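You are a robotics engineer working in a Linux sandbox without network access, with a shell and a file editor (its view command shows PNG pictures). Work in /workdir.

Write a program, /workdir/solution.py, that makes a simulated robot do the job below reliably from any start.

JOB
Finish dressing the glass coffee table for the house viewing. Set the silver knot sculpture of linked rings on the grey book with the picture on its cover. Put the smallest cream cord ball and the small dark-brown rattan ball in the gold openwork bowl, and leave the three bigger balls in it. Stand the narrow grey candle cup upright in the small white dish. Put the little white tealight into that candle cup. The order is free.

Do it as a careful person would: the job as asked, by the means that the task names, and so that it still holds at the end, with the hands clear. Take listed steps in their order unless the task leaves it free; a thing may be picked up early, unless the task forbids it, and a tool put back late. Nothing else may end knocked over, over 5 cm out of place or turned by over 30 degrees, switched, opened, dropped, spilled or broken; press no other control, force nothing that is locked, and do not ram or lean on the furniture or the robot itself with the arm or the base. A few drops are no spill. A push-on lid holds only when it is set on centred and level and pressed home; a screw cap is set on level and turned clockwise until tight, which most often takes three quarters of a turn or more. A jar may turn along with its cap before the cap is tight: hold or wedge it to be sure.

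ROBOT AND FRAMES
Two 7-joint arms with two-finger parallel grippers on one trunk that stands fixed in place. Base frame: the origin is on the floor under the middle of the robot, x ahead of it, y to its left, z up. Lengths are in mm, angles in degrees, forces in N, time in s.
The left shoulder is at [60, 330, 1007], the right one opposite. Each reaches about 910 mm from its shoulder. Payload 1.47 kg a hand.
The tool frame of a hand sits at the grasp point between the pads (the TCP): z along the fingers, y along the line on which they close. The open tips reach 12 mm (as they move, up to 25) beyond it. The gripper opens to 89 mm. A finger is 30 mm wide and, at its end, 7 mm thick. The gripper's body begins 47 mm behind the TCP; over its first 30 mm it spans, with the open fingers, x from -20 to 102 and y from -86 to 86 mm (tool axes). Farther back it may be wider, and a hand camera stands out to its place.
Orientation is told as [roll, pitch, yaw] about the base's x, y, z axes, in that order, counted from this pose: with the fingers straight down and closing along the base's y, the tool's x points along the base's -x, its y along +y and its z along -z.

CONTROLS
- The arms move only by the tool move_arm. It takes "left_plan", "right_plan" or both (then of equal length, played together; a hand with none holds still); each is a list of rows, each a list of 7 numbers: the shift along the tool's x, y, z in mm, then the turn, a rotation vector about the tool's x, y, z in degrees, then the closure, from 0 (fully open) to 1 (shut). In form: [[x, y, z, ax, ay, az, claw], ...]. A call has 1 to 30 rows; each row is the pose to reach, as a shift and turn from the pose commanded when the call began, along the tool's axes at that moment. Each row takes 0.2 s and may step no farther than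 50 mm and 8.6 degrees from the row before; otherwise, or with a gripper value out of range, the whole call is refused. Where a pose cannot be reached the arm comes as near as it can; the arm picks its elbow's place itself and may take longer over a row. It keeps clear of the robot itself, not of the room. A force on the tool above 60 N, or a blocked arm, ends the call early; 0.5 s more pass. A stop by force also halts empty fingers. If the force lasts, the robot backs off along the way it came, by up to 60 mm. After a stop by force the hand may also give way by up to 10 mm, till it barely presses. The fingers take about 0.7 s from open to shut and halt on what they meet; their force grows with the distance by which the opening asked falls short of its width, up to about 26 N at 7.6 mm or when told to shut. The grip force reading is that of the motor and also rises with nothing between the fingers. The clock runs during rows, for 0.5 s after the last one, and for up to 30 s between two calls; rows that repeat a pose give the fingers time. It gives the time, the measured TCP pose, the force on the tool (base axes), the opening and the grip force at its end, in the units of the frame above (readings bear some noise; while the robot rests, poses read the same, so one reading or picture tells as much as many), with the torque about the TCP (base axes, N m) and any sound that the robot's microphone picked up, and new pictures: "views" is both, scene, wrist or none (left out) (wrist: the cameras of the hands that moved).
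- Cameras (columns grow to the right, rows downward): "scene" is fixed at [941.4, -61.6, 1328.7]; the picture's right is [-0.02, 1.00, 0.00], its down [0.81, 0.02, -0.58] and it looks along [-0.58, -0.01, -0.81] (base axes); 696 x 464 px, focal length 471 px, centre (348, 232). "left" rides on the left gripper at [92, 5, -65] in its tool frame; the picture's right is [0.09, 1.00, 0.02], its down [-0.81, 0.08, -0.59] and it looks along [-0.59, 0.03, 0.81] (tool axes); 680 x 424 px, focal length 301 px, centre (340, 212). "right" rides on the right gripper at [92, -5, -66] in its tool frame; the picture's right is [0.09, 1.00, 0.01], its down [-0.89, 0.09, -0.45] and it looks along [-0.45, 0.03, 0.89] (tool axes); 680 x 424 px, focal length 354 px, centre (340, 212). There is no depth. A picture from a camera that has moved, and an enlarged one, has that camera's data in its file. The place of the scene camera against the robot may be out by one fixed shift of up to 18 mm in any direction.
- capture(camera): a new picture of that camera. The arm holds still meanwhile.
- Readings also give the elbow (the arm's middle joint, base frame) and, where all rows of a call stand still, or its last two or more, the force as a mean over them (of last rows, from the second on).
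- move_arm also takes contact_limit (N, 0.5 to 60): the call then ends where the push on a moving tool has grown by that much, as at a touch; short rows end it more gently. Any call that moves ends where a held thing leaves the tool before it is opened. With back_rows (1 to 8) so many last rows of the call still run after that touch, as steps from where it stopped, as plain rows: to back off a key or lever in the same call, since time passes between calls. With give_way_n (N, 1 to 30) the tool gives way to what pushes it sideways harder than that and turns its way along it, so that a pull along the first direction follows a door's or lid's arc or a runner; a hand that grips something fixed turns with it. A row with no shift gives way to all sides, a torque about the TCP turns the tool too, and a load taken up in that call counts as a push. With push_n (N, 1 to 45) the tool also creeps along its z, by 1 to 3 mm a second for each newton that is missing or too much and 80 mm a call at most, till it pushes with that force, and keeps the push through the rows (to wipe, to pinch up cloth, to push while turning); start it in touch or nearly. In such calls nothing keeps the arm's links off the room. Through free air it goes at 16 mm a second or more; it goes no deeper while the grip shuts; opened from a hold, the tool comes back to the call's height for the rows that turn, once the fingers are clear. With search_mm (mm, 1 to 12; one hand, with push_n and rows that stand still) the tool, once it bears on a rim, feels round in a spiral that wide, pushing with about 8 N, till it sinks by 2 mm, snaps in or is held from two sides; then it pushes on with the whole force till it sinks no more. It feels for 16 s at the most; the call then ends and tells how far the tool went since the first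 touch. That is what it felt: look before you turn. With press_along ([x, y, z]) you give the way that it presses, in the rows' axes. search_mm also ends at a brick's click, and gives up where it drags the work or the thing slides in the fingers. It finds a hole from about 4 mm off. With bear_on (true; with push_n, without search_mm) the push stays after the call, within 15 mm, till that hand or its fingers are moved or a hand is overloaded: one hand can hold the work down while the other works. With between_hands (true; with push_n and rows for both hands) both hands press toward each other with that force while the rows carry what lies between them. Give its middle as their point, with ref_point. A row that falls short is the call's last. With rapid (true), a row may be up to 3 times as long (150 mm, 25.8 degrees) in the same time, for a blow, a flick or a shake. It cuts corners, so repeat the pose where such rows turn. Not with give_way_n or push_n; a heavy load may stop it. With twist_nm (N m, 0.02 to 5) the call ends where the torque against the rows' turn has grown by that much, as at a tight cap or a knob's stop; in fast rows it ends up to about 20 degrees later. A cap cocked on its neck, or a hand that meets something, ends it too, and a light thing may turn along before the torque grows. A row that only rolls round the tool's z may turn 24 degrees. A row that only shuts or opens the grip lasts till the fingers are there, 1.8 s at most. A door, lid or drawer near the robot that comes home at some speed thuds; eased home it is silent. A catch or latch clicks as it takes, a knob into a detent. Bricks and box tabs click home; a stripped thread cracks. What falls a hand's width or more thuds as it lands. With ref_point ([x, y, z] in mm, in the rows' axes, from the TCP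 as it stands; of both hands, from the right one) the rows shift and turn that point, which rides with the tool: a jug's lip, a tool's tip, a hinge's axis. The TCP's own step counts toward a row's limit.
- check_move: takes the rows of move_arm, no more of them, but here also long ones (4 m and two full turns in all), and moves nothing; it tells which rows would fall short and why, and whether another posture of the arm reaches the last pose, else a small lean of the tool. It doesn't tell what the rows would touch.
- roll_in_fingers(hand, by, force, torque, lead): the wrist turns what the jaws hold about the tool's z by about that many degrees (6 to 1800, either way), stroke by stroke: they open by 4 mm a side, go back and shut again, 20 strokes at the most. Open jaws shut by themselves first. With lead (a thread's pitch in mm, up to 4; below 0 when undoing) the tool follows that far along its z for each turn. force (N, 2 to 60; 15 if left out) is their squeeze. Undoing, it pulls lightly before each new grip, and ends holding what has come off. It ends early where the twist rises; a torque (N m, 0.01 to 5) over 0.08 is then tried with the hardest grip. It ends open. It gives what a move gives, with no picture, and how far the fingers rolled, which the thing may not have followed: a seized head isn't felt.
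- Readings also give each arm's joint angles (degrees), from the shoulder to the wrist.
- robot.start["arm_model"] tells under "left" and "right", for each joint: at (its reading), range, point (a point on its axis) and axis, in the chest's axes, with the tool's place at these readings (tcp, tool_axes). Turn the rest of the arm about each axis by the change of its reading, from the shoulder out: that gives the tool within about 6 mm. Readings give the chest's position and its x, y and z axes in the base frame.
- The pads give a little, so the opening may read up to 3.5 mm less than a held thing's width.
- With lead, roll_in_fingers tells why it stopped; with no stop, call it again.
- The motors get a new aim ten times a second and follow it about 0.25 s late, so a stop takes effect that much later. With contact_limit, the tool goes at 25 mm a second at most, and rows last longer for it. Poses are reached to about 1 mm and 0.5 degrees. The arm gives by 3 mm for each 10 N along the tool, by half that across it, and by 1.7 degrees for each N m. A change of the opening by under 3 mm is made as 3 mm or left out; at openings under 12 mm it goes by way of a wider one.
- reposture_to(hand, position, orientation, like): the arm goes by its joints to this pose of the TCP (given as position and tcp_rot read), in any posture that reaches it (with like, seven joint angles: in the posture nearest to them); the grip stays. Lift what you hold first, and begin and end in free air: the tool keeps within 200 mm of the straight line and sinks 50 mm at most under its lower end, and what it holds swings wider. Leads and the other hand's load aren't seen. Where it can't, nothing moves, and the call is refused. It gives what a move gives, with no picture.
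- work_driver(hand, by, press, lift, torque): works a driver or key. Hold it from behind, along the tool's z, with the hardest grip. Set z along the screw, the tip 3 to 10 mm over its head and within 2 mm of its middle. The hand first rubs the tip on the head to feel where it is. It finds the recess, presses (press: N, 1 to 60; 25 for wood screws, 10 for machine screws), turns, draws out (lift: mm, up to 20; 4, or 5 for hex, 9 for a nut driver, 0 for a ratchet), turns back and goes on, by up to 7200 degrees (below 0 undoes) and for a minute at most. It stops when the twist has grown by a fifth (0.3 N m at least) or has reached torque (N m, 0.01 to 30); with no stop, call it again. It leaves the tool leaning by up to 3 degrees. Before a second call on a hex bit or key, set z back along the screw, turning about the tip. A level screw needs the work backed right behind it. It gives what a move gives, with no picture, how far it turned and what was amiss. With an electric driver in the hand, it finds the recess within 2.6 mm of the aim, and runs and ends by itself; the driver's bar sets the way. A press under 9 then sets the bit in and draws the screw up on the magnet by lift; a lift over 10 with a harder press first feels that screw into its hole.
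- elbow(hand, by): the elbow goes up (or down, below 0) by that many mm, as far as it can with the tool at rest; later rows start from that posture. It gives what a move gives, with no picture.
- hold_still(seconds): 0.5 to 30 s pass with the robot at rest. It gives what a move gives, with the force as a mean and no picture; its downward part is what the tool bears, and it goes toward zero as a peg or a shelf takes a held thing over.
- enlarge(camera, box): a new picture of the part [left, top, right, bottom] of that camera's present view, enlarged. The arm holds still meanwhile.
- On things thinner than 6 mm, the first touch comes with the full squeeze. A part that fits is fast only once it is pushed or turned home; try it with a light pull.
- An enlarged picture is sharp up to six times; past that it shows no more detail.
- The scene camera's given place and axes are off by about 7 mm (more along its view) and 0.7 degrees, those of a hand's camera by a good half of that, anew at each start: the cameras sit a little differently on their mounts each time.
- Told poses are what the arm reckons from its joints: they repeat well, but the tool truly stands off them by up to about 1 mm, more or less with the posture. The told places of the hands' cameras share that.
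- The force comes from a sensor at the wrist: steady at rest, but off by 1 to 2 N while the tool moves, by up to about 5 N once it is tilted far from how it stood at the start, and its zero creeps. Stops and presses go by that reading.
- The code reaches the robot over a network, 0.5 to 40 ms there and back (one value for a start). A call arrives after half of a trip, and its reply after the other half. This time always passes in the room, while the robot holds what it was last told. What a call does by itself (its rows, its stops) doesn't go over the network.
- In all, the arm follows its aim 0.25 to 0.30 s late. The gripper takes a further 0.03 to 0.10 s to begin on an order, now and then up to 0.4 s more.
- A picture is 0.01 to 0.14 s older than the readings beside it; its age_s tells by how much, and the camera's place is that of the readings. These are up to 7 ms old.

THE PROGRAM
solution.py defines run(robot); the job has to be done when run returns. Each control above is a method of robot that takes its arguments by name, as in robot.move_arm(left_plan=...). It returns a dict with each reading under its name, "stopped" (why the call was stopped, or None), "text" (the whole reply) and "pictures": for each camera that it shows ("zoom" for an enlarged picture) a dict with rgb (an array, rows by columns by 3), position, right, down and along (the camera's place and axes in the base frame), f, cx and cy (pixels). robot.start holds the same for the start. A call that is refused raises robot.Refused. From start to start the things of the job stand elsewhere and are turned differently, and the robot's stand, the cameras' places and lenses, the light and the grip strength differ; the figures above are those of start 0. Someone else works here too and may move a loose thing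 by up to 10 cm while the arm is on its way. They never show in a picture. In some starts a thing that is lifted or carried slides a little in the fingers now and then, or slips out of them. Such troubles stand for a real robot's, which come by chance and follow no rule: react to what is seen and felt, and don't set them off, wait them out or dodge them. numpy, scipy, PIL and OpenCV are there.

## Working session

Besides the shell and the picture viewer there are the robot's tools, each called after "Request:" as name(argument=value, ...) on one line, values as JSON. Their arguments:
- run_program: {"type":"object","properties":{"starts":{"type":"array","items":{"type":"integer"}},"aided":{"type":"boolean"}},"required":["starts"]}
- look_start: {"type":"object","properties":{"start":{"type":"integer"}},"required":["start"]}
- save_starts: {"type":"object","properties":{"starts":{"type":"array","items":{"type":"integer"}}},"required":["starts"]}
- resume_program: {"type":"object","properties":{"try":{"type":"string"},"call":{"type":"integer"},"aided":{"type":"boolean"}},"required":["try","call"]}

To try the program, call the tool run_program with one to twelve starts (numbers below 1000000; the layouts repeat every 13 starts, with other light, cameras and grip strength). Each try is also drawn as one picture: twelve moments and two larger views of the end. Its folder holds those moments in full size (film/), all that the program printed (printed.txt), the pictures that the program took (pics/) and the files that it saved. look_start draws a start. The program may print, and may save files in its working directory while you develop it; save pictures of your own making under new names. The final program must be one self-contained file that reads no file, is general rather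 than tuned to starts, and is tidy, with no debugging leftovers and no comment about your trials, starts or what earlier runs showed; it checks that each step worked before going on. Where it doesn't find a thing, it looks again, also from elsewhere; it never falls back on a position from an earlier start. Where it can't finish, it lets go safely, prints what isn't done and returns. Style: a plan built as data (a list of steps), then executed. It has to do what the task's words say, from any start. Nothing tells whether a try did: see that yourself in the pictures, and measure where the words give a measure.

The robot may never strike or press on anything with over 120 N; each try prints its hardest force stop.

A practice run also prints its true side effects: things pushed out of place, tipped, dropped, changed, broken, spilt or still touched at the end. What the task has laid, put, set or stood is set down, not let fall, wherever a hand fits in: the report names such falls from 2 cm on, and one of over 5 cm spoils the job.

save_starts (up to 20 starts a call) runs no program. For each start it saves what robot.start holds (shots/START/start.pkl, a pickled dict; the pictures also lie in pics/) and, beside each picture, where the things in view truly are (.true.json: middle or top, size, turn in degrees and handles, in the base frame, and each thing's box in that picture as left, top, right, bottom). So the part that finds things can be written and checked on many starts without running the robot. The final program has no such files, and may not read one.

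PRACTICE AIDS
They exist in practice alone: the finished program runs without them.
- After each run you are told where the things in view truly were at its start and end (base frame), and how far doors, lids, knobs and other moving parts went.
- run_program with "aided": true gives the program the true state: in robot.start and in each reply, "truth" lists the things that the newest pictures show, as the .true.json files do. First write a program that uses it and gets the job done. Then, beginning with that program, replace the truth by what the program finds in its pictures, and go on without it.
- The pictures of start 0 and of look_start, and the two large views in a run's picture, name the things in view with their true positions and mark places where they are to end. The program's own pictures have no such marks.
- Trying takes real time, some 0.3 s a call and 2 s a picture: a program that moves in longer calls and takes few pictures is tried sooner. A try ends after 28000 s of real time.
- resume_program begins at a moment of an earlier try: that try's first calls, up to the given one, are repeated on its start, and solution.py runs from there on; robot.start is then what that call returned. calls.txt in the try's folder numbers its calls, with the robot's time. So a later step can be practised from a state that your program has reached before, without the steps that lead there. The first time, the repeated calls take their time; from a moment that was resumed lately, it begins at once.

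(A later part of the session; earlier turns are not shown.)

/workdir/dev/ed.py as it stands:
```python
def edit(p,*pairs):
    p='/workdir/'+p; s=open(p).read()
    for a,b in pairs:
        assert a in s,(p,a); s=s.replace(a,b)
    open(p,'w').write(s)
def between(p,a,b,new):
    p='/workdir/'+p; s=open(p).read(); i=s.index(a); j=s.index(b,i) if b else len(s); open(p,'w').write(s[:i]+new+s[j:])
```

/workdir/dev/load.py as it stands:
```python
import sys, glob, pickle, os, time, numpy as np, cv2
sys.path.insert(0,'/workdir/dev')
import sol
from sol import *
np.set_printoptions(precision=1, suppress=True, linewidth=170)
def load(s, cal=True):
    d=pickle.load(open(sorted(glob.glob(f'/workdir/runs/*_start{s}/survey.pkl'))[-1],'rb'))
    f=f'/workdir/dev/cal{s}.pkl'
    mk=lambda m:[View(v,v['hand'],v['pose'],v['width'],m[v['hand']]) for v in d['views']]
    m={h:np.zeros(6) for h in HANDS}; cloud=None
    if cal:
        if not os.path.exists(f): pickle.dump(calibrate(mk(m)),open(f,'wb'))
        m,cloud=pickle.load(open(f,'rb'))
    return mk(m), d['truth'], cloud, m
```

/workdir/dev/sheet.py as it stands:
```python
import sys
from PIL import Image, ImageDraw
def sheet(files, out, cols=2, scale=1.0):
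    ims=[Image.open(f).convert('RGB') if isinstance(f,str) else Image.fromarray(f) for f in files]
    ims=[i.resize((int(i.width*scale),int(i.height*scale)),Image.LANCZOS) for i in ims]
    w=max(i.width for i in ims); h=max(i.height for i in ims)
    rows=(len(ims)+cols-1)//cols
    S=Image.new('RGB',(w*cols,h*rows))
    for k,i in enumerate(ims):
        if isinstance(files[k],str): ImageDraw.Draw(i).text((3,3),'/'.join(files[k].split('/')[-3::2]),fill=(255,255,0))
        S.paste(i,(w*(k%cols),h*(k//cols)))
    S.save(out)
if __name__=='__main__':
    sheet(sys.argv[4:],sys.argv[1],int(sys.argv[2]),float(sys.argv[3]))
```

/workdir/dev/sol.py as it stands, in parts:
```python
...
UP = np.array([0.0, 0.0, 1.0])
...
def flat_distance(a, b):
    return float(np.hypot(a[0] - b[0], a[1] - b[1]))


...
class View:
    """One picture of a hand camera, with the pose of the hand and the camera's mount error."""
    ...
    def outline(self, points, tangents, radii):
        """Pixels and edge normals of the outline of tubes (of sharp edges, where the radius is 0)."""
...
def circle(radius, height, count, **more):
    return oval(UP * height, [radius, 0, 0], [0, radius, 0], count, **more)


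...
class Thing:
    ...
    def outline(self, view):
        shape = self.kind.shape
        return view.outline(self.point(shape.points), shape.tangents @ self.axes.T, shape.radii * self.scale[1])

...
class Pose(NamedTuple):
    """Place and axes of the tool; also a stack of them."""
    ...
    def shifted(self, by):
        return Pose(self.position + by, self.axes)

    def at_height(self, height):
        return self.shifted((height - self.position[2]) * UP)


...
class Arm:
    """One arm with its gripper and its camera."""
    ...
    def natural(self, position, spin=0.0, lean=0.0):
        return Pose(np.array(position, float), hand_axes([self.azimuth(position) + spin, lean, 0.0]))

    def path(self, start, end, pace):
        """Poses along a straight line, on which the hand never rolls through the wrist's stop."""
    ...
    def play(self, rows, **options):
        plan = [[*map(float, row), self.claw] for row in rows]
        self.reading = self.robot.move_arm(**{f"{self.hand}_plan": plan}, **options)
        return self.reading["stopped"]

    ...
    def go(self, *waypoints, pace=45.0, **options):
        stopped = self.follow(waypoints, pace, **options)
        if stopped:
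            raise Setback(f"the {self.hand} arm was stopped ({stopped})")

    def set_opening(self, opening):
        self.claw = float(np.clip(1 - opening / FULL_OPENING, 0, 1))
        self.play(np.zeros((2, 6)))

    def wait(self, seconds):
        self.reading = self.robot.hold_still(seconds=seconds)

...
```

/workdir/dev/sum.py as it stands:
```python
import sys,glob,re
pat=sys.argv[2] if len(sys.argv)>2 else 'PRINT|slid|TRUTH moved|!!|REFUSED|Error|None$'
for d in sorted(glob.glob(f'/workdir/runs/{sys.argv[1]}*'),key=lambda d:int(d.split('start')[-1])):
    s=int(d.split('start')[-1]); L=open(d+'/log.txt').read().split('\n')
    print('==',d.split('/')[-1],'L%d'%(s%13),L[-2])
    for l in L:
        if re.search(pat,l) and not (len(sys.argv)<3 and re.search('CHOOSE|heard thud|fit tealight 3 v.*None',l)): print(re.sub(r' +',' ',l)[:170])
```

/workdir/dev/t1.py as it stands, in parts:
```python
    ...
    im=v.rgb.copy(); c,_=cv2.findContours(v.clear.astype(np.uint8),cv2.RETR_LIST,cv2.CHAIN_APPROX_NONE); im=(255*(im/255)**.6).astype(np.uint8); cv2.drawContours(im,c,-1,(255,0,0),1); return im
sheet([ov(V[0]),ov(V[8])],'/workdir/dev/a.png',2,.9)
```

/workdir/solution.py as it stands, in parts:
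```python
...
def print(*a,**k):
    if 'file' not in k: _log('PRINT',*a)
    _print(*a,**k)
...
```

Request:
run_program(starts=[52,53,54,55,56,57,58,60], aided=true)

```text
start 52: the program ran to its end; ended at 368 s after 258 calls; force stops 0; side effects: none; picture: runs/015_start52/film.png
truly, at the start (base frame, mm): knot sculpture middle [464.0, 248.0, 427.0], turned 180.0 degrees; grey design book middle [465.0, 34.0, 431.0], turned -91.0 degrees; small cotton cord ball middle [272.0, -61.0, 415.0], turned 100.0 degrees; small rattan ball middle [667.0, -152.0, 414.0], turned 90.0 degrees; narrow candle cup middle [280.0, 156.0, 426.0], turned -166.0 degrees; trinket dish top [684.0, 161.0, 391.0], turned -170.0 degrees; tealight middle [313.0, 49.0, 391.0], turned -97.0 degrees; votive top [280.0, 156.0, 387.0], turned -166.0 degrees; medium cotton cord ball middle [540.0, -285.0, 460.0], turned -162.0 degrees; medium cotton cord ball middle [452.0, -287.0, 459.0], turned -154.0 degrees; openwork bowl middle [497.0, -310.0, 454.0], turned -156.0 degrees; medium twine ball middle [498.0, -359.0, 458.0], turned -159.0 degrees; grey design book cover middle [466.0, 34.0, 441.0], turned to -0.0 degrees (shut 0.0, open 175.0); black photo book cover middle [476.0, 26.0, 419.0], turned to -0.0 degrees (shut 0.0, open 175.0)
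truly, at the end (base frame, mm): knot sculpture middle [464.0, 35.0, 486.0], turned -122.0 degrees; grey design book middle [465.0, 34.0, 431.0], turned -91.0 degrees; small cotton cord ball middle [575.0, -351.0, 474.0], turned 19.0 degrees; small rattan ball middle [424.0, -354.0, 473.0], turned 108.0 degrees; narrow candle cup middle [684.0, 161.0, 434.0], turned -147.0 degrees; medium twine ball middle [498.0, -358.0, 458.0], turned -159.0 degrees; medium cotton cord ball middle [452.0, -286.0, 459.0], turned -154.0 degrees; openwork bowl middle [497.0, -310.0, 454.0], turned -156.0 degrees; medium cotton cord ball middle [540.0, -284.0, 460.0], turned -160.0 degrees
truly, parts that move: grey design book cover turns from 0 (shut) to 175 (open) degrees: -0 at the start, -0 to -0 on the way, -0 at the end; black photo book cover turns from 0 (shut) to 175 (open) degrees: -0 at the start, -0 to -0 on the way, -0 at the end
put the tealight into the candle cup: the tealight is not where it was

start 53: the program ran to its end; ended at 439 s after 319 calls; force stops 0; side effects: none; picture: runs/015_start53/film.png
truly, at the start (base frame, mm): knot sculpture middle [453.0, -276.0, 430.0], turned -4.0 degrees; grey design book middle [450.0, -72.0, 435.0], turned -91.0 degrees; small cotton cord ball middle [668.0, 160.0, 419.0], turned 0.0 degrees; small rattan ball middle [274.0, 2.0, 418.0], turned -87.0 degrees; narrow candle cup middle [623.0, -176.0, 430.0], turned 69.0 degrees; trinket dish top [260.0, -128.0, 395.0], turned -94.0 degrees; tealight middle [667.0, -34.0, 396.0], turned 32.0 degrees; votive top [623.0, -176.0, 392.0], turned 69.0 degrees; grey design book cover middle [452.0, -72.0, 444.0], turned to -0.0 degrees (shut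 0.0, open 175.0); medium cotton cord ball middle [456.0, 246.0, 463.0], turned 73.0 degrees; medium cotton cord ball middle [504.0, 318.0, 462.0], turned 81.0 degrees; black photo book cover middle [453.0, -60.0, 423.0], turned to -0.0 degrees (shut 0.0, open 175.0); openwork bowl middle [461.0, 295.0, 458.0], turned 79.0 degrees; black photo book middle [454.0, -61.0, 406.0], turned 82.0 degrees; medium twine ball middle [420.0, 321.0, 462.0], turned 75.0 degrees; trinket dish middle [260.0, -128.0, 399.0], turned -94.0 degrees
truly, at the end (base frame, mm): knot sculpture middle [451.0, -74.0, 488.0], turned 108.0 degrees; grey design book middle [450.0, -72.0, 435.0], turned -91.0 degrees; small cotton cord ball middle [384.0, 258.0, 479.0], turned 22.0 degrees; openwork bowl top [460.0, 295.0, 417.0], turned 79.0 degrees; small rattan ball middle [530.0, 248.0, 475.0], turned -68.0 degrees; narrow candle cup middle [261.0, -128.0, 438.0], turned 104.0 degrees; trinket dish top [260.0, -128.0, 395.0], turned -94.0 degrees; tealight middle [261.0, -133.0, 407.0], turned 51.0 degrees; votive top [261.0, -128.0, 399.0], turned 104.0 degrees; medium twine ball middle [420.0, 322.0, 462.0], turned 75.0 degrees; medium cotton cord ball middle [504.0, 318.0, 462.0], turned 81.0 degrees; openwork bowl middle [460.0, 295.0, 458.0], turned 79.0 degrees; medium cotton cord ball middle [456.0, 246.0, 463.0], turned 73.0 degrees
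truly, parts that move: grey design book cover turns from 0 (shut) to 175 (open) degrees: -0 at the start, -0 to -0 on the way, -0 at the end; black photo book cover turns from 0 (shut) to 175 (open) degrees: -0 at the start, -0 to -0 on the way, -0 at the end
stand the candle cup in the dish: the right arm was stopped (stopped in row 4 (right hand): the held thing left the tool; the commanded pose is now the measured one)
stand the candle cup in the dish: the candle cup is not where it was

start 54: the program ran to its end; ended at 386 s after 259 calls; force stops 0; side effects: none; picture: runs/015_start54/film.png
truly, at the start (base frame, mm): knot sculpture middle [525.0, 264.0, 435.0], turned 174.0 degrees; grey design book middle [538.0, 71.0, 440.0], turned 85.0 degrees; small cotton cord ball middle [313.0, -74.0, 422.0], turned 84.0 degrees; small rattan ball middle [682.0, -161.0, 422.0], turned 84.0 degrees; narrow candle cup middle [330.0, 251.0, 434.0], turned 75.0 degrees; trinket dish top [742.0, 178.0, 400.0], turned -77.0 degrees; tealight middle [347.0, 78.0, 400.0], turned -11.0 degrees; votive top [330.0, 251.0, 396.0], turned 75.0 degrees; medium cotton cord ball middle [525.0, -259.0, 466.0], turned -154.0 degrees; openwork bowl middle [487.0, -288.0, 460.0], turned -149.0 degrees; medium cotton cord ball middle [442.0, -273.0, 465.0], turned -147.0 degrees; medium twine ball middle [495.0, -335.0, 464.0], turned -152.0 degrees
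truly, at the end (base frame, mm): knot sculpture middle [539.0, 71.0, 494.0], turned -125.0 degrees; grey design book middle [538.0, 71.0, 440.0], turned 85.0 degrees; small cotton cord ball middle [427.0, -338.0, 479.0], turned 75.0 degrees; small rattan ball middle [567.0, -316.0, 478.0], turned 63.0 degrees; narrow candle cup middle [742.0, 178.0, 441.0], turned 85.0 degrees; trinket dish top [742.0, 178.0, 400.0], turned -77.0 degrees; tealight middle [347.0, 78.0, 400.0], turned -11.0 degrees; votive top [742.0, 178.0, 403.0], turned 85.0 degrees; medium twine ball middle [497.0, -334.0, 464.0], turned -151.0 degrees; medium cotton cord ball middle [444.0, -270.0, 465.0], turned -145.0 degrees; openwork bowl middle [490.0, -288.0, 460.0], turned -148.0 degrees; medium cotton cord ball middle [527.0, -257.0, 466.0], turned -159.0 degrees
truly, parts that move: grey design book cover turns from 0 (shut) to 175 (open) degrees: -0 at the start, -0 to -0 on the way, -0 at the end; black photo book cover turns from 0 (shut) to 175 (open) degrees: -0 at the start, -0 to -0 on the way, -0 at the end
put the rattan ball in the bowl: nothing was felt under the rattan ball
put the tealight into the candle cup: neither arm can bring the tealight there
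put the tealight into the candle cup: neither arm can bring the tealight there
put the tealight into the candle cup: neither arm can bring the tealight there
put the tealight into the candle cup: neither arm can bring the tealight there
not done: put the tealight into the candle cup

start 55: the program ran to its end; ended at 395 s after 272 calls; force stops 0; side effects: none; picture: runs/015_start55/film.png
truly, at the start (base frame, mm): knot sculpture middle [510.0, -250.0, 426.0], turned -175.0 degrees; grey design book middle [486.0, -17.0, 430.0], turned -98.0 degrees; small cotton cord ball middle [682.0, -52.0, 416.0], turned 170.0 degrees; small rattan ball middle [310.0, 53.0, 415.0], turned -104.0 degrees; narrow candle cup middle [704.0, -224.0, 428.0], turned -86.0 degrees; trinket dish top [306.0, -184.0, 393.0], turned 85.0 degrees; tealight middle [718.0, -135.0, 393.0], turned -23.0 degrees; votive top [704.0, -224.0, 389.0], turned -86.0 degrees; medium cotton cord ball middle [517.0, 336.0, 460.0], turned 170.0 degrees; medium twine ball middle [447.0, 291.0, 458.0], turned 173.0 degrees; openwork bowl middle [468.0, 334.0, 455.0], turned 176.0 degrees; grey design book cover middle [488.0, -18.0, 439.0], turned to -0.0 degrees (shut 0.0, open 175.0); medium cotton cord ball middle [440.0, 374.0, 459.0], turned 178.0 degrees; black photo book cover middle [507.0, -17.0, 419.0], turned to -0.0 degrees (shut 0.0, open 175.0); trinket dish middle [306.0, -184.0, 396.0], turned 85.0 degrees; black photo book middle [508.0, -17.0, 403.0], turned 82.0 degrees
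truly, at the end (base frame, mm): knot sculpture middle [485.0, -16.0, 481.0], turned -78.0 degrees; grey design book middle [486.0, -17.0, 430.0], turned -98.0 degrees; small cotton cord ball middle [513.0, 260.0, 474.0], turned -89.0 degrees; small rattan ball middle [385.0, 327.0, 472.0], turned -52.0 degrees; narrow candle cup middle [306.0, -184.0, 435.0], turned -66.0 degrees; trinket dish top [306.0, -184.0, 393.0], turned 85.0 degrees; tealight middle [306.0, -183.0, 404.0], turned -22.0 degrees; votive top [306.0, -184.0, 396.0], turned -66.0 degrees; medium cotton cord ball middle [440.0, 372.0, 459.0], turned 178.0 degrees; openwork bowl middle [468.0, 331.0, 455.0], turned 176.0 degrees; medium cotton cord ball middle [517.0, 334.0, 460.0], turned 170.0 degrees; medium twine ball middle [446.0, 289.0, 458.0], turned 173.0 degrees
truly, parts that move: grey design book cover turns from 0 (shut) to 175 (open) degrees: -0 at the start, -0 to -0 on the way, -0 at the end; black photo book cover turns from 0 (shut) to 175 (open) degrees: -0 at the start, -0 to -0 on the way, -0 at the end

start 56: the program ran to its end; ended at 351 s after 239 calls; force stops 0; side effects: none; picture: runs/015_start56/film.png
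truly, at the start (base frame, mm): knot sculpture middle [478.0, -313.0, 442.0], turned -2.0 degrees; grey design book middle [475.0, -87.0, 447.0], turned -83.0 degrees; small cotton cord ball middle [664.0, 42.0, 428.0], turned -92.0 degrees; small rattan ball middle [300.0, 24.0, 428.0], turned 9.0 degrees; narrow candle cup middle [664.0, -253.0, 440.0], turned 80.0 degrees; trinket dish top [271.0, -167.0, 405.0], turned -92.0 degrees; tealight middle [674.0, -146.0, 406.0], turned 18.0 degrees; votive top [664.0, -253.0, 402.0], turned 80.0 degrees; medium twine ball middle [493.0, 225.0, 470.0], turned -119.0 degrees; openwork bowl middle [460.0, 260.0, 466.0], turned -116.0 degrees; medium cotton cord ball middle [476.0, 306.0, 472.0], turned -121.0 degrees; medium cotton cord ball middle [414.0, 249.0, 471.0], turned -114.0 degrees; grey design book cover middle [477.0, -87.0, 457.0], turned to -0.0 degrees (shut 0.0, open 175.0); black photo book cover middle [489.0, -98.0, 435.0], turned to -0.0 degrees (shut 0.0, open 175.0)
truly, at the end (base frame, mm): knot sculpture middle [475.0, -85.0, 503.0], turned 106.0 degrees; grey design book middle [475.0, -87.0, 447.0], turned -83.0 degrees; small cotton cord ball middle [406.0, 323.0, 484.0], turned -118.0 degrees; small rattan ball middle [543.0, 280.0, 486.0], turned 68.0 degrees; narrow candle cup middle [273.0, -166.0, 447.0], turned 110.0 degrees; trinket dish top [271.0, -167.0, 405.0], turned -92.0 degrees; tealight middle [273.0, -171.0, 416.0], turned 36.0 degrees; votive top [273.0, -166.0, 409.0], turned 110.0 degrees; medium cotton cord ball middle [478.0, 308.0, 472.0], turned -127.0 degrees; medium cotton cord ball middle [414.0, 250.0, 471.0], turned -113.0 degrees; openwork bowl middle [461.0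, 262.0, 466.0], turned -116.0 degrees; medium twine ball middle [493.0, 227.0, 470.0], turned -119.0 degrees
truly, parts that move: grey design book cover turns from 0 (shut) to 175 (open) degrees: -0 at the start, -0 to -0 on the way, -0 at the end; black photo book cover turns from 0 (shut) to 175 (open) degrees: -0 at the start, -0 to -0 on the way, -0 at the end

start 57: the program ran to its end; ended at 378 s after 259 calls; force stops 0; side effects: none; picture: runs/015_start57/film.png
truly, at the start (base frame, mm): knot sculpture middle [495.0, -246.0, 431.0], turned 1.0 degrees; grey design book middle [476.0, -49.0, 436.0], turned -85.0 degrees; small cotton cord ball middle [664.0, 58.0, 420.0], turned 174.0 degrees; small rattan ball middle [288.0, 63.0, 419.0], turned 173.0 degrees; narrow candle cup middle [680.0, -137.0, 431.0], turned -72.0 degrees; trinket dish top [290.0, -190.0, 397.0], turned -81.0 degrees; tealight middle [688.0, -30.0, 397.0], turned 78.0 degrees; votive top [680.0, -137.0, 393.0], turned -72.0 degrees; medium twine ball middle [471.0, 273.0, 462.0], turned -138.0 degrees; grey design book cover middle [477.0, -49.0, 445.0], turned to -0.0 degrees (shut 0.0, open 175.0); medium cotton cord ball middle [483.0, 355.0, 463.0], turned -141.0 degrees; openwork bowl middle [452.0, 317.0, 458.0], turned -135.0 degrees; black photo book cover middle [489.0, -27.0, 424.0], turned to -0.0 degrees (shut 0.0, open 175.0); medium cotton cord ball middle [404.0, 322.0, 462.0], turned -133.0 degrees; black photo book middle [491.0, -27.0, 407.0], turned 94.0 degrees
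truly, at the end (base frame, mm): knot sculpture middle [475.0, -48.0, 489.0], turned 105.0 degrees; grey design book middle [476.0, -49.0, 436.0], turned -85.0 degrees; small cotton cord ball middle [420.0, 395.0, 478.0], turned -58.0 degrees; small rattan ball middle [534.0, 307.0, 476.0], turned -139.0 degrees; narrow candle cup middle [292.0, -190.0, 438.0], turned -62.0 degrees; trinket dish top [290.0, -190.0, 397.0], turned -81.0 degrees; tealight middle [301.0, -198.0, 417.0], turned 47.0 degrees; votive top [292.0, -190.0, 400.0], turned -62.0 degrees; medium cotton cord ball middle [482.0, 357.0, 464.0], turned -150.0 degrees; medium cotton cord ball middle [403.0, 325.0, 463.0], turned -132.0 degrees; openwork bowl middle [451.0, 319.0, 458.0], turned -136.0 degrees; medium twine ball middle [469.0, 275.0, 462.0], turned -139.0 degrees
truly, parts that move: grey design book cover turns from 0 (shut) to 175 (open) degrees: -0 at the start, -0 to -0 on the way, -0 at the end; black photo book cover turns from 0 (shut) to 175 (open) degrees: -0 at the start, -0 to -0 on the way, -0 at the end

start 58: the program ran to its end; ended at 417 s after 289 calls; force stops 0; side effects: none; picture: runs/015_start58/film.png
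truly, at the start (base frame, mm): knot sculpture middle [530.0, -289.0, 448.0], turned -4.0 degrees; grey design book middle [522.0, -93.0, 453.0], turned -81.0 degrees; small cotton cord ball middle [731.0, 61.0, 436.0], turned -94.0 degrees; small rattan ball middle [303.0, 35.0, 436.0], turned 142.0 degrees; narrow candle cup middle [724.0, -281.0, 448.0], turned -17.0 degrees; trinket dish top [311.0, -85.0, 413.0], turned -106.0 degrees; tealight middle [706.0, -184.0, 414.0], turned -161.0 degrees; votive top [724.0, -281.0, 410.0], turned -17.0 degrees; medium cotton cord ball middle [535.0, 250.0, 480.0], turned 65.0 degrees; medium cotton cord ball middle [591.0, 313.0, 479.0], turned 72.0 degrees; openwork bowl middle [546.0, 297.0, 474.0], turned 70.0 degrees; medium twine ball middle [510.0, 328.0, 478.0], turned 67.0 degrees
truly, at the end (base frame, mm): knot sculpture middle [521.0, -93.0, 505.0], turned 98.0 degrees; grey design book middle [522.0, -93.0, 453.0], turned -81.0 degrees; small cotton cord ball middle [563.0, 377.0, 492.0], turned -10.0 degrees; small rattan ball middle [607.0, 242.0, 493.0], turned 154.0 degrees; narrow candle cup middle [312.0, -86.0, 455.0], turned 23.0 degrees; trinket dish top [311.0, -85.0, 413.0], turned -106.0 degrees; votive top [312.0, -86.0, 417.0], turned 23.0 degrees; medium twine ball middle [510.0, 328.0, 478.0], turned 67.0 degrees; openwork bowl middle [546.0, 297.0, 474.0], turned 70.0 degrees; medium cotton cord ball middle [592.0, 312.0, 479.0], turned 71.0 degrees; medium cotton cord ball middle [535.0, 250.0, 480.0], turned 65.0 degrees
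truly, parts that move: grey design book cover turns from 0 (shut) to 175 (open) degrees: -0 at the start, -0 to -0 on the way, -0 at the end; black photo book cover turns from 0 (shut) to 175 (open) degrees: -0 at the start, -0 to -0 on the way, -0 at the end

start 60: the program ran to its end; ended at 415 s after 281 calls; force stops 0; side effects: none; picture: runs/015_start60/film.png
truly, at the start (base frame, mm): knot sculpture middle [534.0, -301.0, 435.0], turned 2.0 degrees; grey design book middle [510.0, -108.0, 440.0], turned -162.0 degrees; small cotton cord ball middle [712.0, -60.0, 424.0], turned -65.0 degrees; small rattan ball middle [262.0, 10.0, 423.0], turned 100.0 degrees; narrow candle cup middle [707.0, -290.0, 435.0], turned -88.0 degrees; trinket dish top [309.0, -202.0, 401.0], turned 77.0 degrees; tealight middle [724.0, -198.0, 401.0], turned 83.0 degrees; votive top [707.0, -290.0, 397.0], turned -88.0 degrees; medium cotton cord ball middle [516.0, 213.0, 466.0], turned 11.0 degrees; openwork bowl middle [480.0, 245.0, 462.0], turned 9.0 degrees; medium twine ball middle [491.0, 292.0, 466.0], turned 5.0 degrees; medium cotton cord ball middle [433.0, 233.0, 467.0], turned 3.0 degrees; grey design book cover middle [511.0, -109.0, 450.0], turned to -0.0 degrees (shut 0.0, open 175.0); black photo book cover middle [522.0, -92.0, 428.0], turned to -0.0 degrees (shut 0.0, open 175.0); glass coffee table middle [490.0, 76.0, 200.0], turned -87.0 degrees; black photo book middle [523.0, -94.0, 411.0], turned 9.0 degrees
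truly, at the end (base frame, mm): knot sculpture middle [510.0, -108.0, 493.0], turned 47.0 degrees; grey design book middle [510.0, -108.0, 440.0], turned -162.0 degrees; small cotton cord ball middle [461.0, 165.0, 482.0], turned -15.0 degrees; small rattan ball middle [420.0, 305.0, 480.0], turned 119.0 degrees; narrow candle cup middle [309.0, -202.0, 442.0], turned -67.0 degrees; trinket dish top [309.0, -202.0, 401.0], turned 77.0 degrees; votive top [309.0, -202.0, 404.0], turned -67.0 degrees; medium twine ball middle [491.0, 291.0, 466.0], turned 4.0 degrees; medium cotton cord ball middle [433.0, 233.0, 467.0], turned -2.0 degrees; openwork bowl middle [480.0, 245.0, 462.0], turned 9.0 degrees; medium cotton cord ball middle [515.0, 213.0, 466.0], turned 10.0 degrees
truly, parts that move: grey design book cover turns from 0 (shut) to 175 (open) degrees: -0 at the start, -0 to -0 on the way, -0 at the end; black photo book cover turns from 0 (shut) to 175 (open) degrees: -0 at the start, -0 to -0 on the way, -0 at the end
stand the candle cup in the dish: the candle cup is not where it was
```

```bash
cd /workdir && cp -r src dev/src_v1 && python dev/sum.py 015 'PRINT|slid|TRUTH moved (tea|narrow|knot|trinket|grey|black)|!! .*reach|REFUSED|Error|CHOOSE.*\]\]'
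```

```text
== 015_start52 L0 258 367.6 END cpu 33
159 241.0 TRUTH moved tealight [ -2. -56. 0.] -> [311.0, -7.0, 391.0] 0
160 242.0 TRUTH moved tealight [ -1. -21. 0.] -> [310.0, -28.0, 391.0] 0
161 242.0 PRINT put the tealight into the candle cup: the tealight is not where it was
198 287.3 TRUTH moved tealight [ -1. -1. -79.] -> [685.0, 159.0, 403.0] 0
233 330.8 TRUTH slid knot sculpture [ 0.8 -0.3 0.9] tilt 12 at [467.0, -7.0, 551.0] w 21.3
236 334.7 TRUTH slid knot sculpture [-0.6 0.3 -0.2] tilt 21 at [473.0, 100.0, 553.0] w 21.3
239 338.5 TRUTH slid knot sculpture [ 0.7 -0.5 0.2] tilt 12 at [405.0, 93.0, 551.0] w 21.3
242 342.8 TRUTH slid knot sculpture [-0.2 -0.1 0.3] tilt 4 at [466.0, 34.0, 509.0] w 21.3
== 015_start53 L1 319 438.9 END cpu 35
134 203.2 TRUTH slid narrow candle cup [ 0. 0.9 108. ] tilt 0 at [623.0, -177.0, 430.0] w 0.0
134 203.2 PRINT stand the candle cup in the dish: the right arm was stopped (stopped in row 4 (right hand): the held thing left the tool; the commanded pose is now the me
153 226.1 TRUTH moved narrow candle cup [ -5. -51. 0.] -> [618.0, -228.0, 430.0] 0
155 227.1 PRINT stand the candle cup in the dish: the candle cup is not where it was
205 289.7 CHOOSE 0.1s tealight right [659.2 -38.3 418.3] spin4 lean[20. 0.] spare10 cost 2.1 [[626.4 -54.2 387.8]]
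259 360.7 TRUTH moved tealight [ -1. -6. -79.] -> [261.0, -133.0, 407.0] 0
289 400.0 TRUTH slid knot sculpture [-0.6 0.6 3.5] tilt 5 at [451.0, -73.0, 509.0] w 20.8
298 410.0 TRUTH slid knot sculpture [-0.4 -0.4 3.8] tilt 13 at [400.0, 13.0, 550.0] w 20.8
301 413.8 TRUTH slid knot sculpture [0.1 1.4 2.4] tilt 9 at [455.0, -32.0, 548.0] w 20.8
304 418.6 TRUTH slid knot sculpture [-0.8 -1.2 0.5] tilt 5 at [450.0, -75.0, 504.0] w 20.8
306 421.7 TRUTH slid knot sculpture [ 2. -0.1 0.7] tilt 0 at [451.0, -74.0, 488.0] w 20.5
== 015_start54 L2 259 386.2 END cpu 43
 63 110.2 TRUTH slid small rattan ball [-1.2 0. -9.6] tilt 29 at [476.0, -286.0, 594.0] w 60.4
 69 122.2 PRINT put the rattan ball in the bowl: nothing was felt under the rattan ball
157 239.3 PRINT put the tealight into the candle cup: neither arm can bring the tealight there
171 261.4 PRINT put the tealight into the candle cup: neither arm can bring the tealight there
184 281.2 PRINT put the tealight into the candle cup: neither arm can bring the tealight there
197 300.5 PRINT put the tealight into the candle cup: neither arm can bring the tealight there
234 348.6 TRUTH slid knot sculpture [0.2 1.2 0.1] tilt 11 at [548.0, 37.0, 562.0] w 21.2
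237 352.5 TRUTH slid knot sculpture [ 0.5 -0.6 0.1] tilt 26 at [466.0, 30.0, 564.0] w 21.2
240 356.3 TRUTH slid knot sculpture [-0. 0.4 0.2] tilt 12 at [469.0, 191.0, 561.0] w 21.2
243 361.1 TRUTH slid knot sculpture [ 0.4 -0.5 -0.5] tilt 0 at [540.0, 71.0, 519.0] w 21.2
259 386.2 PRINT not done: put the tealight into the candle cup
== 015_start55 L3 272 394.6 END cpu 33
157 242.1 CHOOSE 0.1s tealight right [ 706.9 -138.5 416.2] spin4 lean[25. 0.] spare7 cost 3.3 [[ 656.6 -135. 385.5]]
211 312.8 TRUTH moved tealight [ 0. 0. -79.] -> [306.0, -183.0, 404.0] 0
247 357.8 TRUTH slid knot sculpture [ 0.3 0.3 -0.4] tilt 11 at [523.0, 63.0, 556.0] w 20.0
250 361.6 TRUTH slid knot sculpture [ 0.5 -0.1 -0. ] tilt 21 at [388.0, 48.0, 559.0] w 20.0
253 365.4 TRUTH slid knot sculpture [-1.6 0.2 0.2] tilt 11 at [469.0, 17.0, 557.0] w 20.0
256 370.6 TRUTH slid knot sculpture [ 0.4 -0.1 0.1] tilt 0 at [484.0, -18.0, 505.0] w 20.0
== 015_start56 L4 239 351.2 END cpu 34
178 266.9 TRUTH moved tealight [ -1. -7. -80.] -> [273.0, -171.0, 416.0] 0
214 314.4 TRUTH slid knot sculpture [ 0.9 -0.2 0.5] tilt 11 at [528.0, -27.0, 565.0] w 22.0
217 318.3 TRUTH slid knot sculpture [-1.5 0.9 -0.2] tilt 18 at [417.0, -10.0, 566.0] w 21.6
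220 322.1 TRUTH slid knot sculpture [-1.5 -0.9 -0.4] tilt 9 at [484.0, -52.0, 566.0] w 21.6
223 327.1 TRUTH slid knot sculpture [1.7 0.6 0.3] tilt 2 at [475.0, -88.0, 528.0] w 21.6
== 015_start57 L5 259 378.4 END cpu 34
156 241.2 CHOOSE 0.1s tealight right [678.5 -35.3 420.9] spin5 lean[30. 0.] spare5 cost 4.5 [[649. -89.2 390. ]]
210 312.4 TRUTH moved tealight [ 8. -9. -69.] -> [301.0, -198.0, 417.0] 90
== 015_start58 L6 289 416.5 END cpu 33
 82 139.4 CHOOSE 0.4s cord ball left [722.6 64.3 452.2] spin-18 lean[ 30. -10.] spare2 cost 15.4 [[711.4 61. 437.2]]
186 282.9 CHOOSE 0.1s tealight right [ 699.7 -185.2 435.6] spin-3 lean[15. 0.] spare21 cost 0.7 [[ 685.9 -184.1 405.9]]
240 352.0 TRUTH moved tealight [ 2. -2. -77.] -> [314.0, -87.0, 425.0] 0
== 015_start60 L8 281 414.7 END cpu 33
126 203.4 TRUTH moved narrow candle cup [-41. 62. 0.] -> [666.0, -228.0, 435.0] 0
128 204.4 PRINT stand the candle cup in the dish: the candle cup is not where it was
178 271.6 CHOOSE 0.1s tealight right [ 716.1 -199.4 423.7] spin-1 lean[20. 0.] spare11 cost 1.9 [[ 684.3 -217.9 393.1]]
232 347.1 TRUTH moved tealight [ -2. 3. -78.] -> [308.0, -197.0, 412.0] 0
```

```bash
cd /workdir
for s in 52 53 55 56 57 58 60; do grep -B1 "TRUTH moved tealight .*-[678][0-9]\.\]" runs/015_start$s/log.txt | tr -s ' ' | cut -c1-140 | tr '\n' ' '; echo; done; sed -n '/CHOOSE.*knot/,$p' runs/015_start57/log.txt | tr -s ' ' | cut -c1-150 | head -20; sed -n '/CHOOSE.*candle/,/RELEASE/p' runs/015_start53/log.txt | tr -s ' ' | cut -c1-220 | sed -n 6,10p; sed -n 130,136p runs/015_start53/calls.txt | cut -c1-200
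cat > dev/rv.py <<'E'
from load import *
from sheet import sheet
def rv(d):
    d=glob.glob('/workdir/runs/'+d)[0]; R=pickle.load(open(d+'/views.pkl','rb'))
    F=[f for f in sorted(glob.glob(d+'/pics/*.png'),key=lambda f:int(os.path.basename(f).split('_')[0])) if '/000_' not in f]
    assert len(F)==len(R),(len(F),len(R))
    for r,f in zip(R,F): r['file']=f
    return R
def mk(r,mount=None):
    v=View(dict(r['picture'],rgb=cv2.imread(r['file'])[...,::-1]),r['hand'],Pose(*r['pose']),r['opening'],r['mount'] if mount is None else mount); v.n=r['n']; return v
def draw(v,*things,mask=True):
    im=v.rgb.copy()
    if mask: im[~v.clear]=im[~v.clear]//2+np.array([0,0,60],np.uint8)
    for th,c in zip(things,((255,0,0),(0,255,0),(255,255,0))):
        for p in th.outline(v)[0]:
            if np.abs(p).max()<3000: cv2.circle(im,tuple(np.rint(p).astype(int).tolist()),1,c,-1)
    cv2.putText(im,str(getattr(v,'n','')),(5,20),0,.6,(255,255,0)); return im
if __name__=='__main__':
    R=rv(sys.argv[1]); a,b=map(int,sys.argv[2:4])
    sheet([draw(mk(r),mask=False) for r in R if a<=r['n']<=b],'/workdir/dev/a.png',3,0.62)
E
cd dev; python rv.py 015_start57 222 250
```

```text
197 285.7 RELEASE [685.4 160.3 505.6] spin-5 lean[-0. -0.] spare22 w 34.8 [686.0, 160.0, 482.0] 0 198 287.3 TRUTH moved tealight [ -1. -1. -79.] -> [685.0, 159.0, 403.0] 0 
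258 359.3 RELEASE [ 260.3 -129.4 507. ] spin-5 lean[5. 1.] spare28 w 34.4 [262.0, -127.0, 486.0] 0 259 360.7 TRUTH moved tealight [ -1. -6. -79.] -> [261.0, -133.0, 407.0] 0 
210 311.4 RELEASE [ 304.7 -183.4 505.6] spin-1 lean[6. 0.] spare69 w 34.4 [306.0, -183.0, 483.0] 0 211 312.8 TRUTH moved tealight [ 0. 0. -79.] -> [306.0, -183.0, 404.0] 0 
177 265.6 RELEASE [ 272.1 -165.7 517. ] spin2 lean[5. 0.] spare41 w 33.8 [274.0, -164.0, 496.0] 0 178 266.9 TRUTH moved tealight [ -1. -7. -80.] -> [273.0, -171.0, 416.0] 0 
209 310.9 RELEASE [ 291.6 -188.7 508.1] spin-1 lean[ 4. -0.] spare62 w 34.0 [293.0, -189.0, 486.0] 0 210 312.4 TRUTH moved tealight [ 8. -9. -69.] -> [301.0, -198.0, 417.0] 90 
239 350.7 RELEASE [311.4 -86. 525. ] spin-4 lean[ 5. -0.] spare80 w 33.6 [312.0, -85.0, 502.0] 0 240 352.0 TRUTH moved tealight [ 2. -2. -77.] -> [314.0, -87.0, 425.0] 0 
231 345.5 RELEASE [ 308.6 -201.1 512.7] spin2 lean[ 5. -0.] spare76 w 34.0 [310.0, -200.0, 490.0] 0 232 347.1 TRUTH moved tealight [ -2. 3. -78.] -> [308.0, -197.0, 412.0] 0 
221 325.6 CHOOSE 0.0s knot right [ 512.2 -240.2 465.4] spin-80 lean[ 0. 10.] spare133 cost 1.6 None
226 334.1 fit 1 v 9 p 0.1s knot [ 496.5 -244.5 390. ] s0.47 k0.982 ERR [1.5 1.5 0.3] yaw 0
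226 334.1 fit 1 v 729 p 0.1s knot [ 496.5 -244.5 390. ] s0.47 k0.982 ERR [1.5 1.5 0.3] yaw 0
229 336.4 fit 1 v 9 p 0.1s knot [ 496.2 -245.2 390. ] s0.49 k0.982 ERR [1.2 0.8 0.3] yaw -0
229 336.4 fit 1 v 729 p 0.1s knot [ 496.2 -245.2 390. ] s0.49 k0.982 ERR [1.2 0.8 0.3] yaw -0
235 343.6 picked w 20.8 /20.0 27.9 knot [ 496.9 -245.8 390. ] s0.49 k0.982 ERR [0.9 0.2 0.3] yaw 1
242 353.5 fit 1 v 9 p 0.1s grey book [476.1 -47.9 447. ] s0.78 k0.990 ERR [0.1 1.1 0.1] yaw -0
242 353.5 fit 1 v 729 p 0.1s grey book [476.1 -47.9 447. ] s0.78 k0.990 ERR [0.1 1.1 0.1] yaw -0
246 361.4 stop: stopped in row 10 (right hand): the force on the tool changed by as much as was asked; the commanded pose now ([467.2, -33.4, 522.8], 
246 361.4 RELEASE [467.2 -33.4 522.8] spin-3 lean[ 0. 10.] spare156 w 20.5 [475.0, -49.0, 489.0] 0
258 376.1 fit 3 v 441 p 0.4s knot [476.4 -46.6 447.7] s0.46 k0.987 ERR [1.4 1.4 0.1] yaw -0
259 378.4 END cpu 34
132 200.2 picked w 61.7 /62.5 25.7 candle cup [ 622.5 -177.2 387.8] s0.63 k1.008 ERR [-1.5 -1.2 0.1]
134 203.2 TRUTH slid narrow candle cup [ 0. 0.9 108. ] tilt 0 at [623.0, -177.0, 430.0] w 0.0
134 203.2 stop: stopped in row 4 (right hand): the held thing left the tool; the commanded pose is now the measured one ([621.9, -177.7, 555.7], [-0.6, 0.2, 0.1])
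134 203.2 PRINT stand the candle cup in the dish: the right arm was stopped (stopped in row 4 (right hand): the held thing left the tool; the commanded pose is now the measured one)
136 205.1 RELEASE [ 621.9 -177.7 555.7] spin5 lean[ 0. -0.] spare102 w 0.0 [623.0, -177.0, 430.0] 0
130 199.2 s move_arm
131 200.2 s hold_still
132 200.2 s capture
133 201.5 s move_arm
134 203.2 s move_arm
135 204.1 s move_arm
136 205.1 s move_arm
```

View /workdir/dev/a.png

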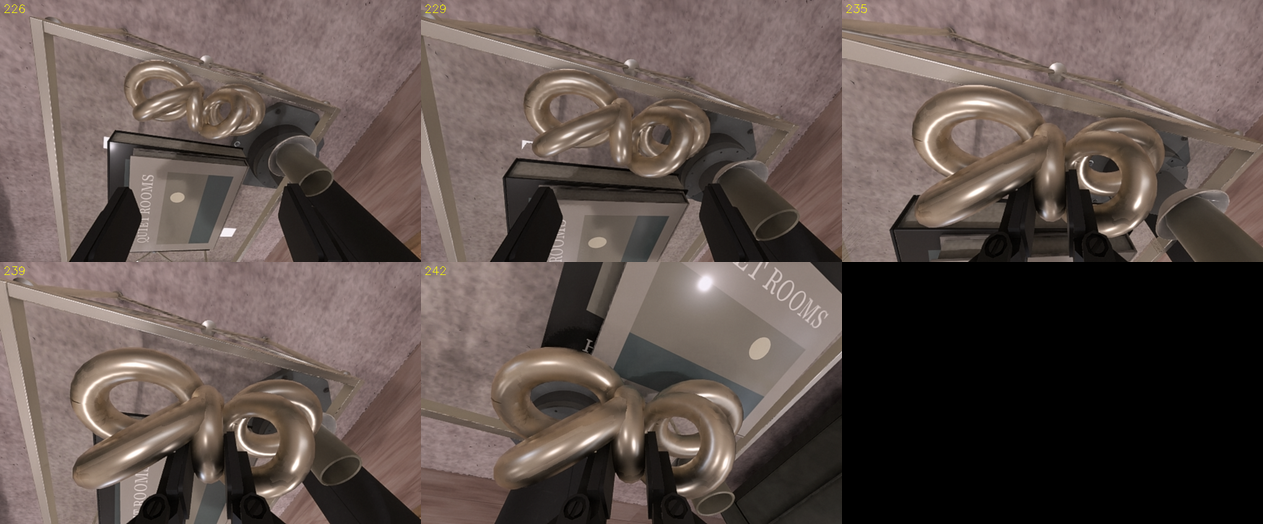

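```bash
cd /workdir/dev && grep -n "CHOOSE.*tealight" ../runs/015_start57/log.txt | cut -c1-100; cat > e10.py <<'E'

np.set_printoptions(precision=1, suppress=True, linewidth=170)
def run(robot):
    a=Arm(robot,'right')
    def truth(): return {t['name']:t for t in a.reading['truth']}
    a.go(a.natural([560,-80,650],0,15)); a.reading=dict(a.reading,truth=robot.capture(camera='right')['truth']); T=truth(); book=T['grey design book']; B=np.array([*book['centre'][:2],book['foot_top_z'][1]])
    out={}; rng=np.random.default_rng(0); first=True
    for lean,up,mode in [(5,6,'full')]+VAR*8:
        t=T['tealight']
        if t['tilt']>5 and t['tilt']<175: print('on side'); break
        base=np.array([*t['centre'][:2],t['foot_top_z'][0]]); axes=a.natural(base,rng.uniform(-20,20)*(not first),lean).axes
        g=Pose(base+up*UP-24.3*axes[:,2]+axes[:,0]*rng.uniform(-1.5,1.5),axes)
        a.go(g.shifted(25*UP)); a.set_opening(56); a.go(g,pace=10); a.set_opening(0)
        r=g.shifted(B-base+(80-up+3)*UP); a.go(g.at_height(r.position[2]+10),r.shifted(10*UP),pace=30); a.go(r,pace=4)
        if first: robot.capture(camera='right'); a.wait(0.5); first=False
        t0=truth()['tealight']
        if mode=='rapid': a.claw=0.0; a.play(np.zeros((2,6)),rapid=True)
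        elif mode=='down': a.claw=0.0; a.play([[0,0,0.01*k,0,0,0] for k in range(1,6)])
        else: a.set_opening(89)
        T=truth(); t=T['tealight']
        out.setdefault((lean,up,mode),[]).append('%d%s'%(round(flat_distance(t['centre'],t0['centre'])),'F' if abs(t['tilt']-t0['tilt'])>20 else ''))
    for k,v in out.items(): print(k,' '.join(v))
VAR=[(0,6,'full'),(0,10,'full'),(0,12,'full'),(0,2,'full'),(5,6,'full'),(0,6,'rapid'),(20,8,'full')]
E
cat sol.py e10.py > ../solution.py
```

```text
45:156 241.2 CHOOSE 0.1s tealight right [678.5 -35.3 420.9] spin5 lean[30.  0.] spare5 cost 4.5 [[64
54:187 282.5 CHOOSE 0.0s tealight right [646.9 -89.1 420.3] spin-2 lean[5. 0.] spare8 cost 1.2 None
```

Request:
resume_program(try="015_start57", call=186, aided=true)

```text
start 57: the program ran to its end; ended at 810 s after 403 calls; force stops 0; side effects: none; picture: runs/016_start57/film.png
truly, at the start (base frame, mm): knot sculpture middle [495.0, -246.0, 431.0], turned 1.0 degrees; grey design book middle [476.0, -49.0, 436.0], turned -85.0 degrees; small cotton cord ball middle [664.0, 58.0, 420.0], turned 174.0 degrees; small rattan ball middle [288.0, 63.0, 419.0], turned 173.0 degrees; narrow candle cup middle [680.0, -137.0, 431.0], turned -72.0 degrees; trinket dish top [290.0, -190.0, 397.0], turned -81.0 degrees; tealight middle [688.0, -30.0, 397.0], turned 78.0 degrees; votive top [680.0, -137.0, 393.0], turned -72.0 degrees; medium twine ball middle [471.0, 273.0, 462.0], turned -138.0 degrees; grey design book cover middle [477.0, -49.0, 445.0], turned to -0.0 degrees (shut 0.0, open 175.0); medium cotton cord ball middle [483.0, 355.0, 463.0], turned -141.0 degrees; openwork bowl middle [452.0, 317.0, 458.0], turned -135.0 degrees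; black photo book cover middle [489.0, -27.0, 424.0], turned to -0.0 degrees (shut 0.0, open 175.0); medium cotton cord ball middle [404.0, 322.0, 462.0], turned -133.0 degrees; black photo book middle [491.0, -27.0, 407.0], turned 94.0 degrees
truly, at the end (base frame, mm): knot sculpture middle [495.0, -246.0, 431.0], turned 1.0 degrees; grey design book middle [476.0, -49.0, 436.0], turned -85.0 degrees; small cotton cord ball middle [420.0, 395.0, 478.0], turned -58.0 degrees; small rattan ball middle [534.0, 307.0, 476.0], turned -139.0 degrees; narrow candle cup middle [292.0, -190.0, 438.0], turned -62.0 degrees; tealight middle [476.0, -52.0, 455.0], turned 109.0 degrees; grey design book cover middle [477.0, -49.0, 445.0], turned to -0.0 degrees (shut 0.0, open 175.0); black photo book cover middle [489.0, -27.0, 424.0], turned to -0.0 degrees (shut 0.0, open 175.0); black photo book middle [491.0, -27.0, 407.0], turned 94.0 degrees; glass coffee table middle [461.0, 123.0, 201.0], turned -89.0 degrees; trinket dish middle [290.0, -190.0, 400.0], turned -81.0 degrees; medium cotton cord ball middle [482.0, 357.0, 464.0], turned -150.0 degrees; medium cotton cord ball middle [403.0, 325.0, 463.0], turned -132.0 degrees; medium twine ball middle [469.0, 275.0, 462.0], turned -139.0 degrees; openwork bowl middle [451.0, 319.0, 458.0], turned -136.0 degrees
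truly, parts that move: grey design book cover turns from 0 (shut) to 175 (open) degrees: -0 at the start, -0 to -0 on the way, -0 at the end; black photo book cover turns from 0 (shut) to 175 (open) degrees: -0 at the start, -0 to -0 on the way, -0 at the end
(5, 6, 'full') 22 4 2 2 0 0 14 2 1
(0, 6, 'full') 21 4 6 20 0 24 11 0
(0, 10, 'full') 0 27 26 17 1 2 1 11
(0, 12, 'full') 3 2 2 0 3 0 16 1
(0, 2, 'full') 2 8 1 1 2 3 0 2
(0, 6, 'rapid') 7 2 1 2 2 22 5 8
(20, 8, 'full') 1 1 3 6 21 19 6 2
```

```bash
cd /workdir/dev && python - <<'E'
s=open('e10.py').read()
s=s[:s.index('VAR=[')]+"VAR=[(0,1.5,'full'),(0,3.5,'full'),(0,2,'relax'),(0,6,'relax'),(0,2,'soft'),(0,6,'soft'),(0,2,'move')]\n"
s=s.replace('VAR*8','VAR*16').replace("a.set_opening(0)","a.set_opening(31.5 if mode=='soft' else 0)")
s=s.replace("        elif mode=='down'","        elif mode=='relax': a.set_opening(a.opening-2); a.set_opening(89)\n        elif mode=='move': a.claw=0.0; a.play([[0,0,-1,0,0,0]]); a.play(np.zeros((1,6)))\n        elif mode=='down'")
open('e10.py','w').write(s)
E
cat sol.py e10.py > ../solution.py
```

```text
(no output)
```

Request:
resume_program(try="015_start57", call=186, aided=true)

```text
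start 57: the program ran to its end; ended at 1351 s after 843 calls; force stops 0; side effects: none; picture: runs/017_start57/film.png
truly, at the start (base frame, mm): knot sculpture middle [495.0, -246.0, 431.0], turned 1.0 degrees; grey design book middle [476.0, -49.0, 436.0], turned -85.0 degrees; small cotton cord ball middle [664.0, 58.0, 420.0], turned 174.0 degrees; small rattan ball middle [288.0, 63.0, 419.0], turned 173.0 degrees; narrow candle cup middle [680.0, -137.0, 431.0], turned -72.0 degrees; trinket dish top [290.0, -190.0, 397.0], turned -81.0 degrees; tealight middle [688.0, -30.0, 397.0], turned 78.0 degrees; votive top [680.0, -137.0, 393.0], turned -72.0 degrees; medium twine ball middle [471.0, 273.0, 462.0], turned -138.0 degrees; grey design book cover middle [477.0, -49.0, 445.0], turned to -0.0 degrees (shut 0.0, open 175.0); medium cotton cord ball middle [483.0, 355.0, 463.0], turned -141.0 degrees; openwork bowl middle [452.0, 317.0, 458.0], turned -135.0 degrees; black photo book cover middle [489.0, -27.0, 424.0], turned to -0.0 degrees (shut 0.0, open 175.0); medium cotton cord ball middle [404.0, 322.0, 462.0], turned -133.0 degrees; black photo book middle [491.0, -27.0, 407.0], turned 94.0 degrees
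truly, at the end (base frame, mm): knot sculpture middle [495.0, -246.0, 431.0], turned 1.0 degrees; grey design book middle [476.0, -49.0, 436.0], turned -85.0 degrees; small cotton cord ball middle [420.0, 395.0, 478.0], turned -58.0 degrees; small rattan ball middle [534.0, 307.0, 476.0], turned -139.0 degrees; narrow candle cup middle [292.0, -190.0, 438.0], turned -62.0 degrees; trinket dish top [290.0, -190.0, 397.0], turned -81.0 degrees; tealight middle [516.0, -55.0, 455.0], turned 127.0 degrees; votive top [292.0, -190.0, 400.0], turned -62.0 degrees; grey design book cover middle [477.0, -49.0, 445.0], turned to -0.0 degrees (shut 0.0, open 175.0); black photo book cover middle [489.0, -27.0, 424.0], turned to -0.0 degrees (shut 0.0, open 175.0); black photo book middle [491.0, -27.0, 407.0], turned 94.0 degrees; glass coffee table middle [461.0, 123.0, 201.0], turned -89.0 degrees; trinket dish middle [290.0, -190.0, 400.0], turned -81.0 degrees; medium cotton cord ball middle [482.0, 357.0, 464.0], turned -150.0 degrees; medium cotton cord ball middle [403.0, 325.0, 463.0], turned -132.0 degrees; medium twine ball middle [469.0, 275.0, 462.0], turned -139.0 degrees
truly, parts that move: grey design book cover turns from 0 (shut) to 175 (open) degrees: -0 at the start, -0 to -0 on the way, -0 at the end; black photo book cover turns from 0 (shut) to 175 (open) degrees: -0 at the start, -0 to -0 on the way, -0 at the end
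(5, 6, 'full') 22
(0, 1.5, 'full') 1 1 1 16 5 2 4 0 0 4 1 1 24 3 23 1
(0, 3.5, 'full') 1 2 3 4 0 11 20 1 0 4 0 3 5 22 15 0
(0, 2, 'relax') 4 0 3 3 30 1 2 5 4 0 2 0 0 0 0 1
(0, 6, 'relax') 2 0 4 1 1 0 0 1 2 1 9 25 0 6 0 0
(0, 2, 'soft') 29 0 0 0 1 2 0 1 0 1 2 1 1 24 2 11
(0, 6, 'soft') 1 4 4 1 5 1 0 1 1 1 0 0 3 19 0 4
(0, 2, 'move') 27 1 3 2 4 1 0 1 30 10 1 1 1 2 2 41
```

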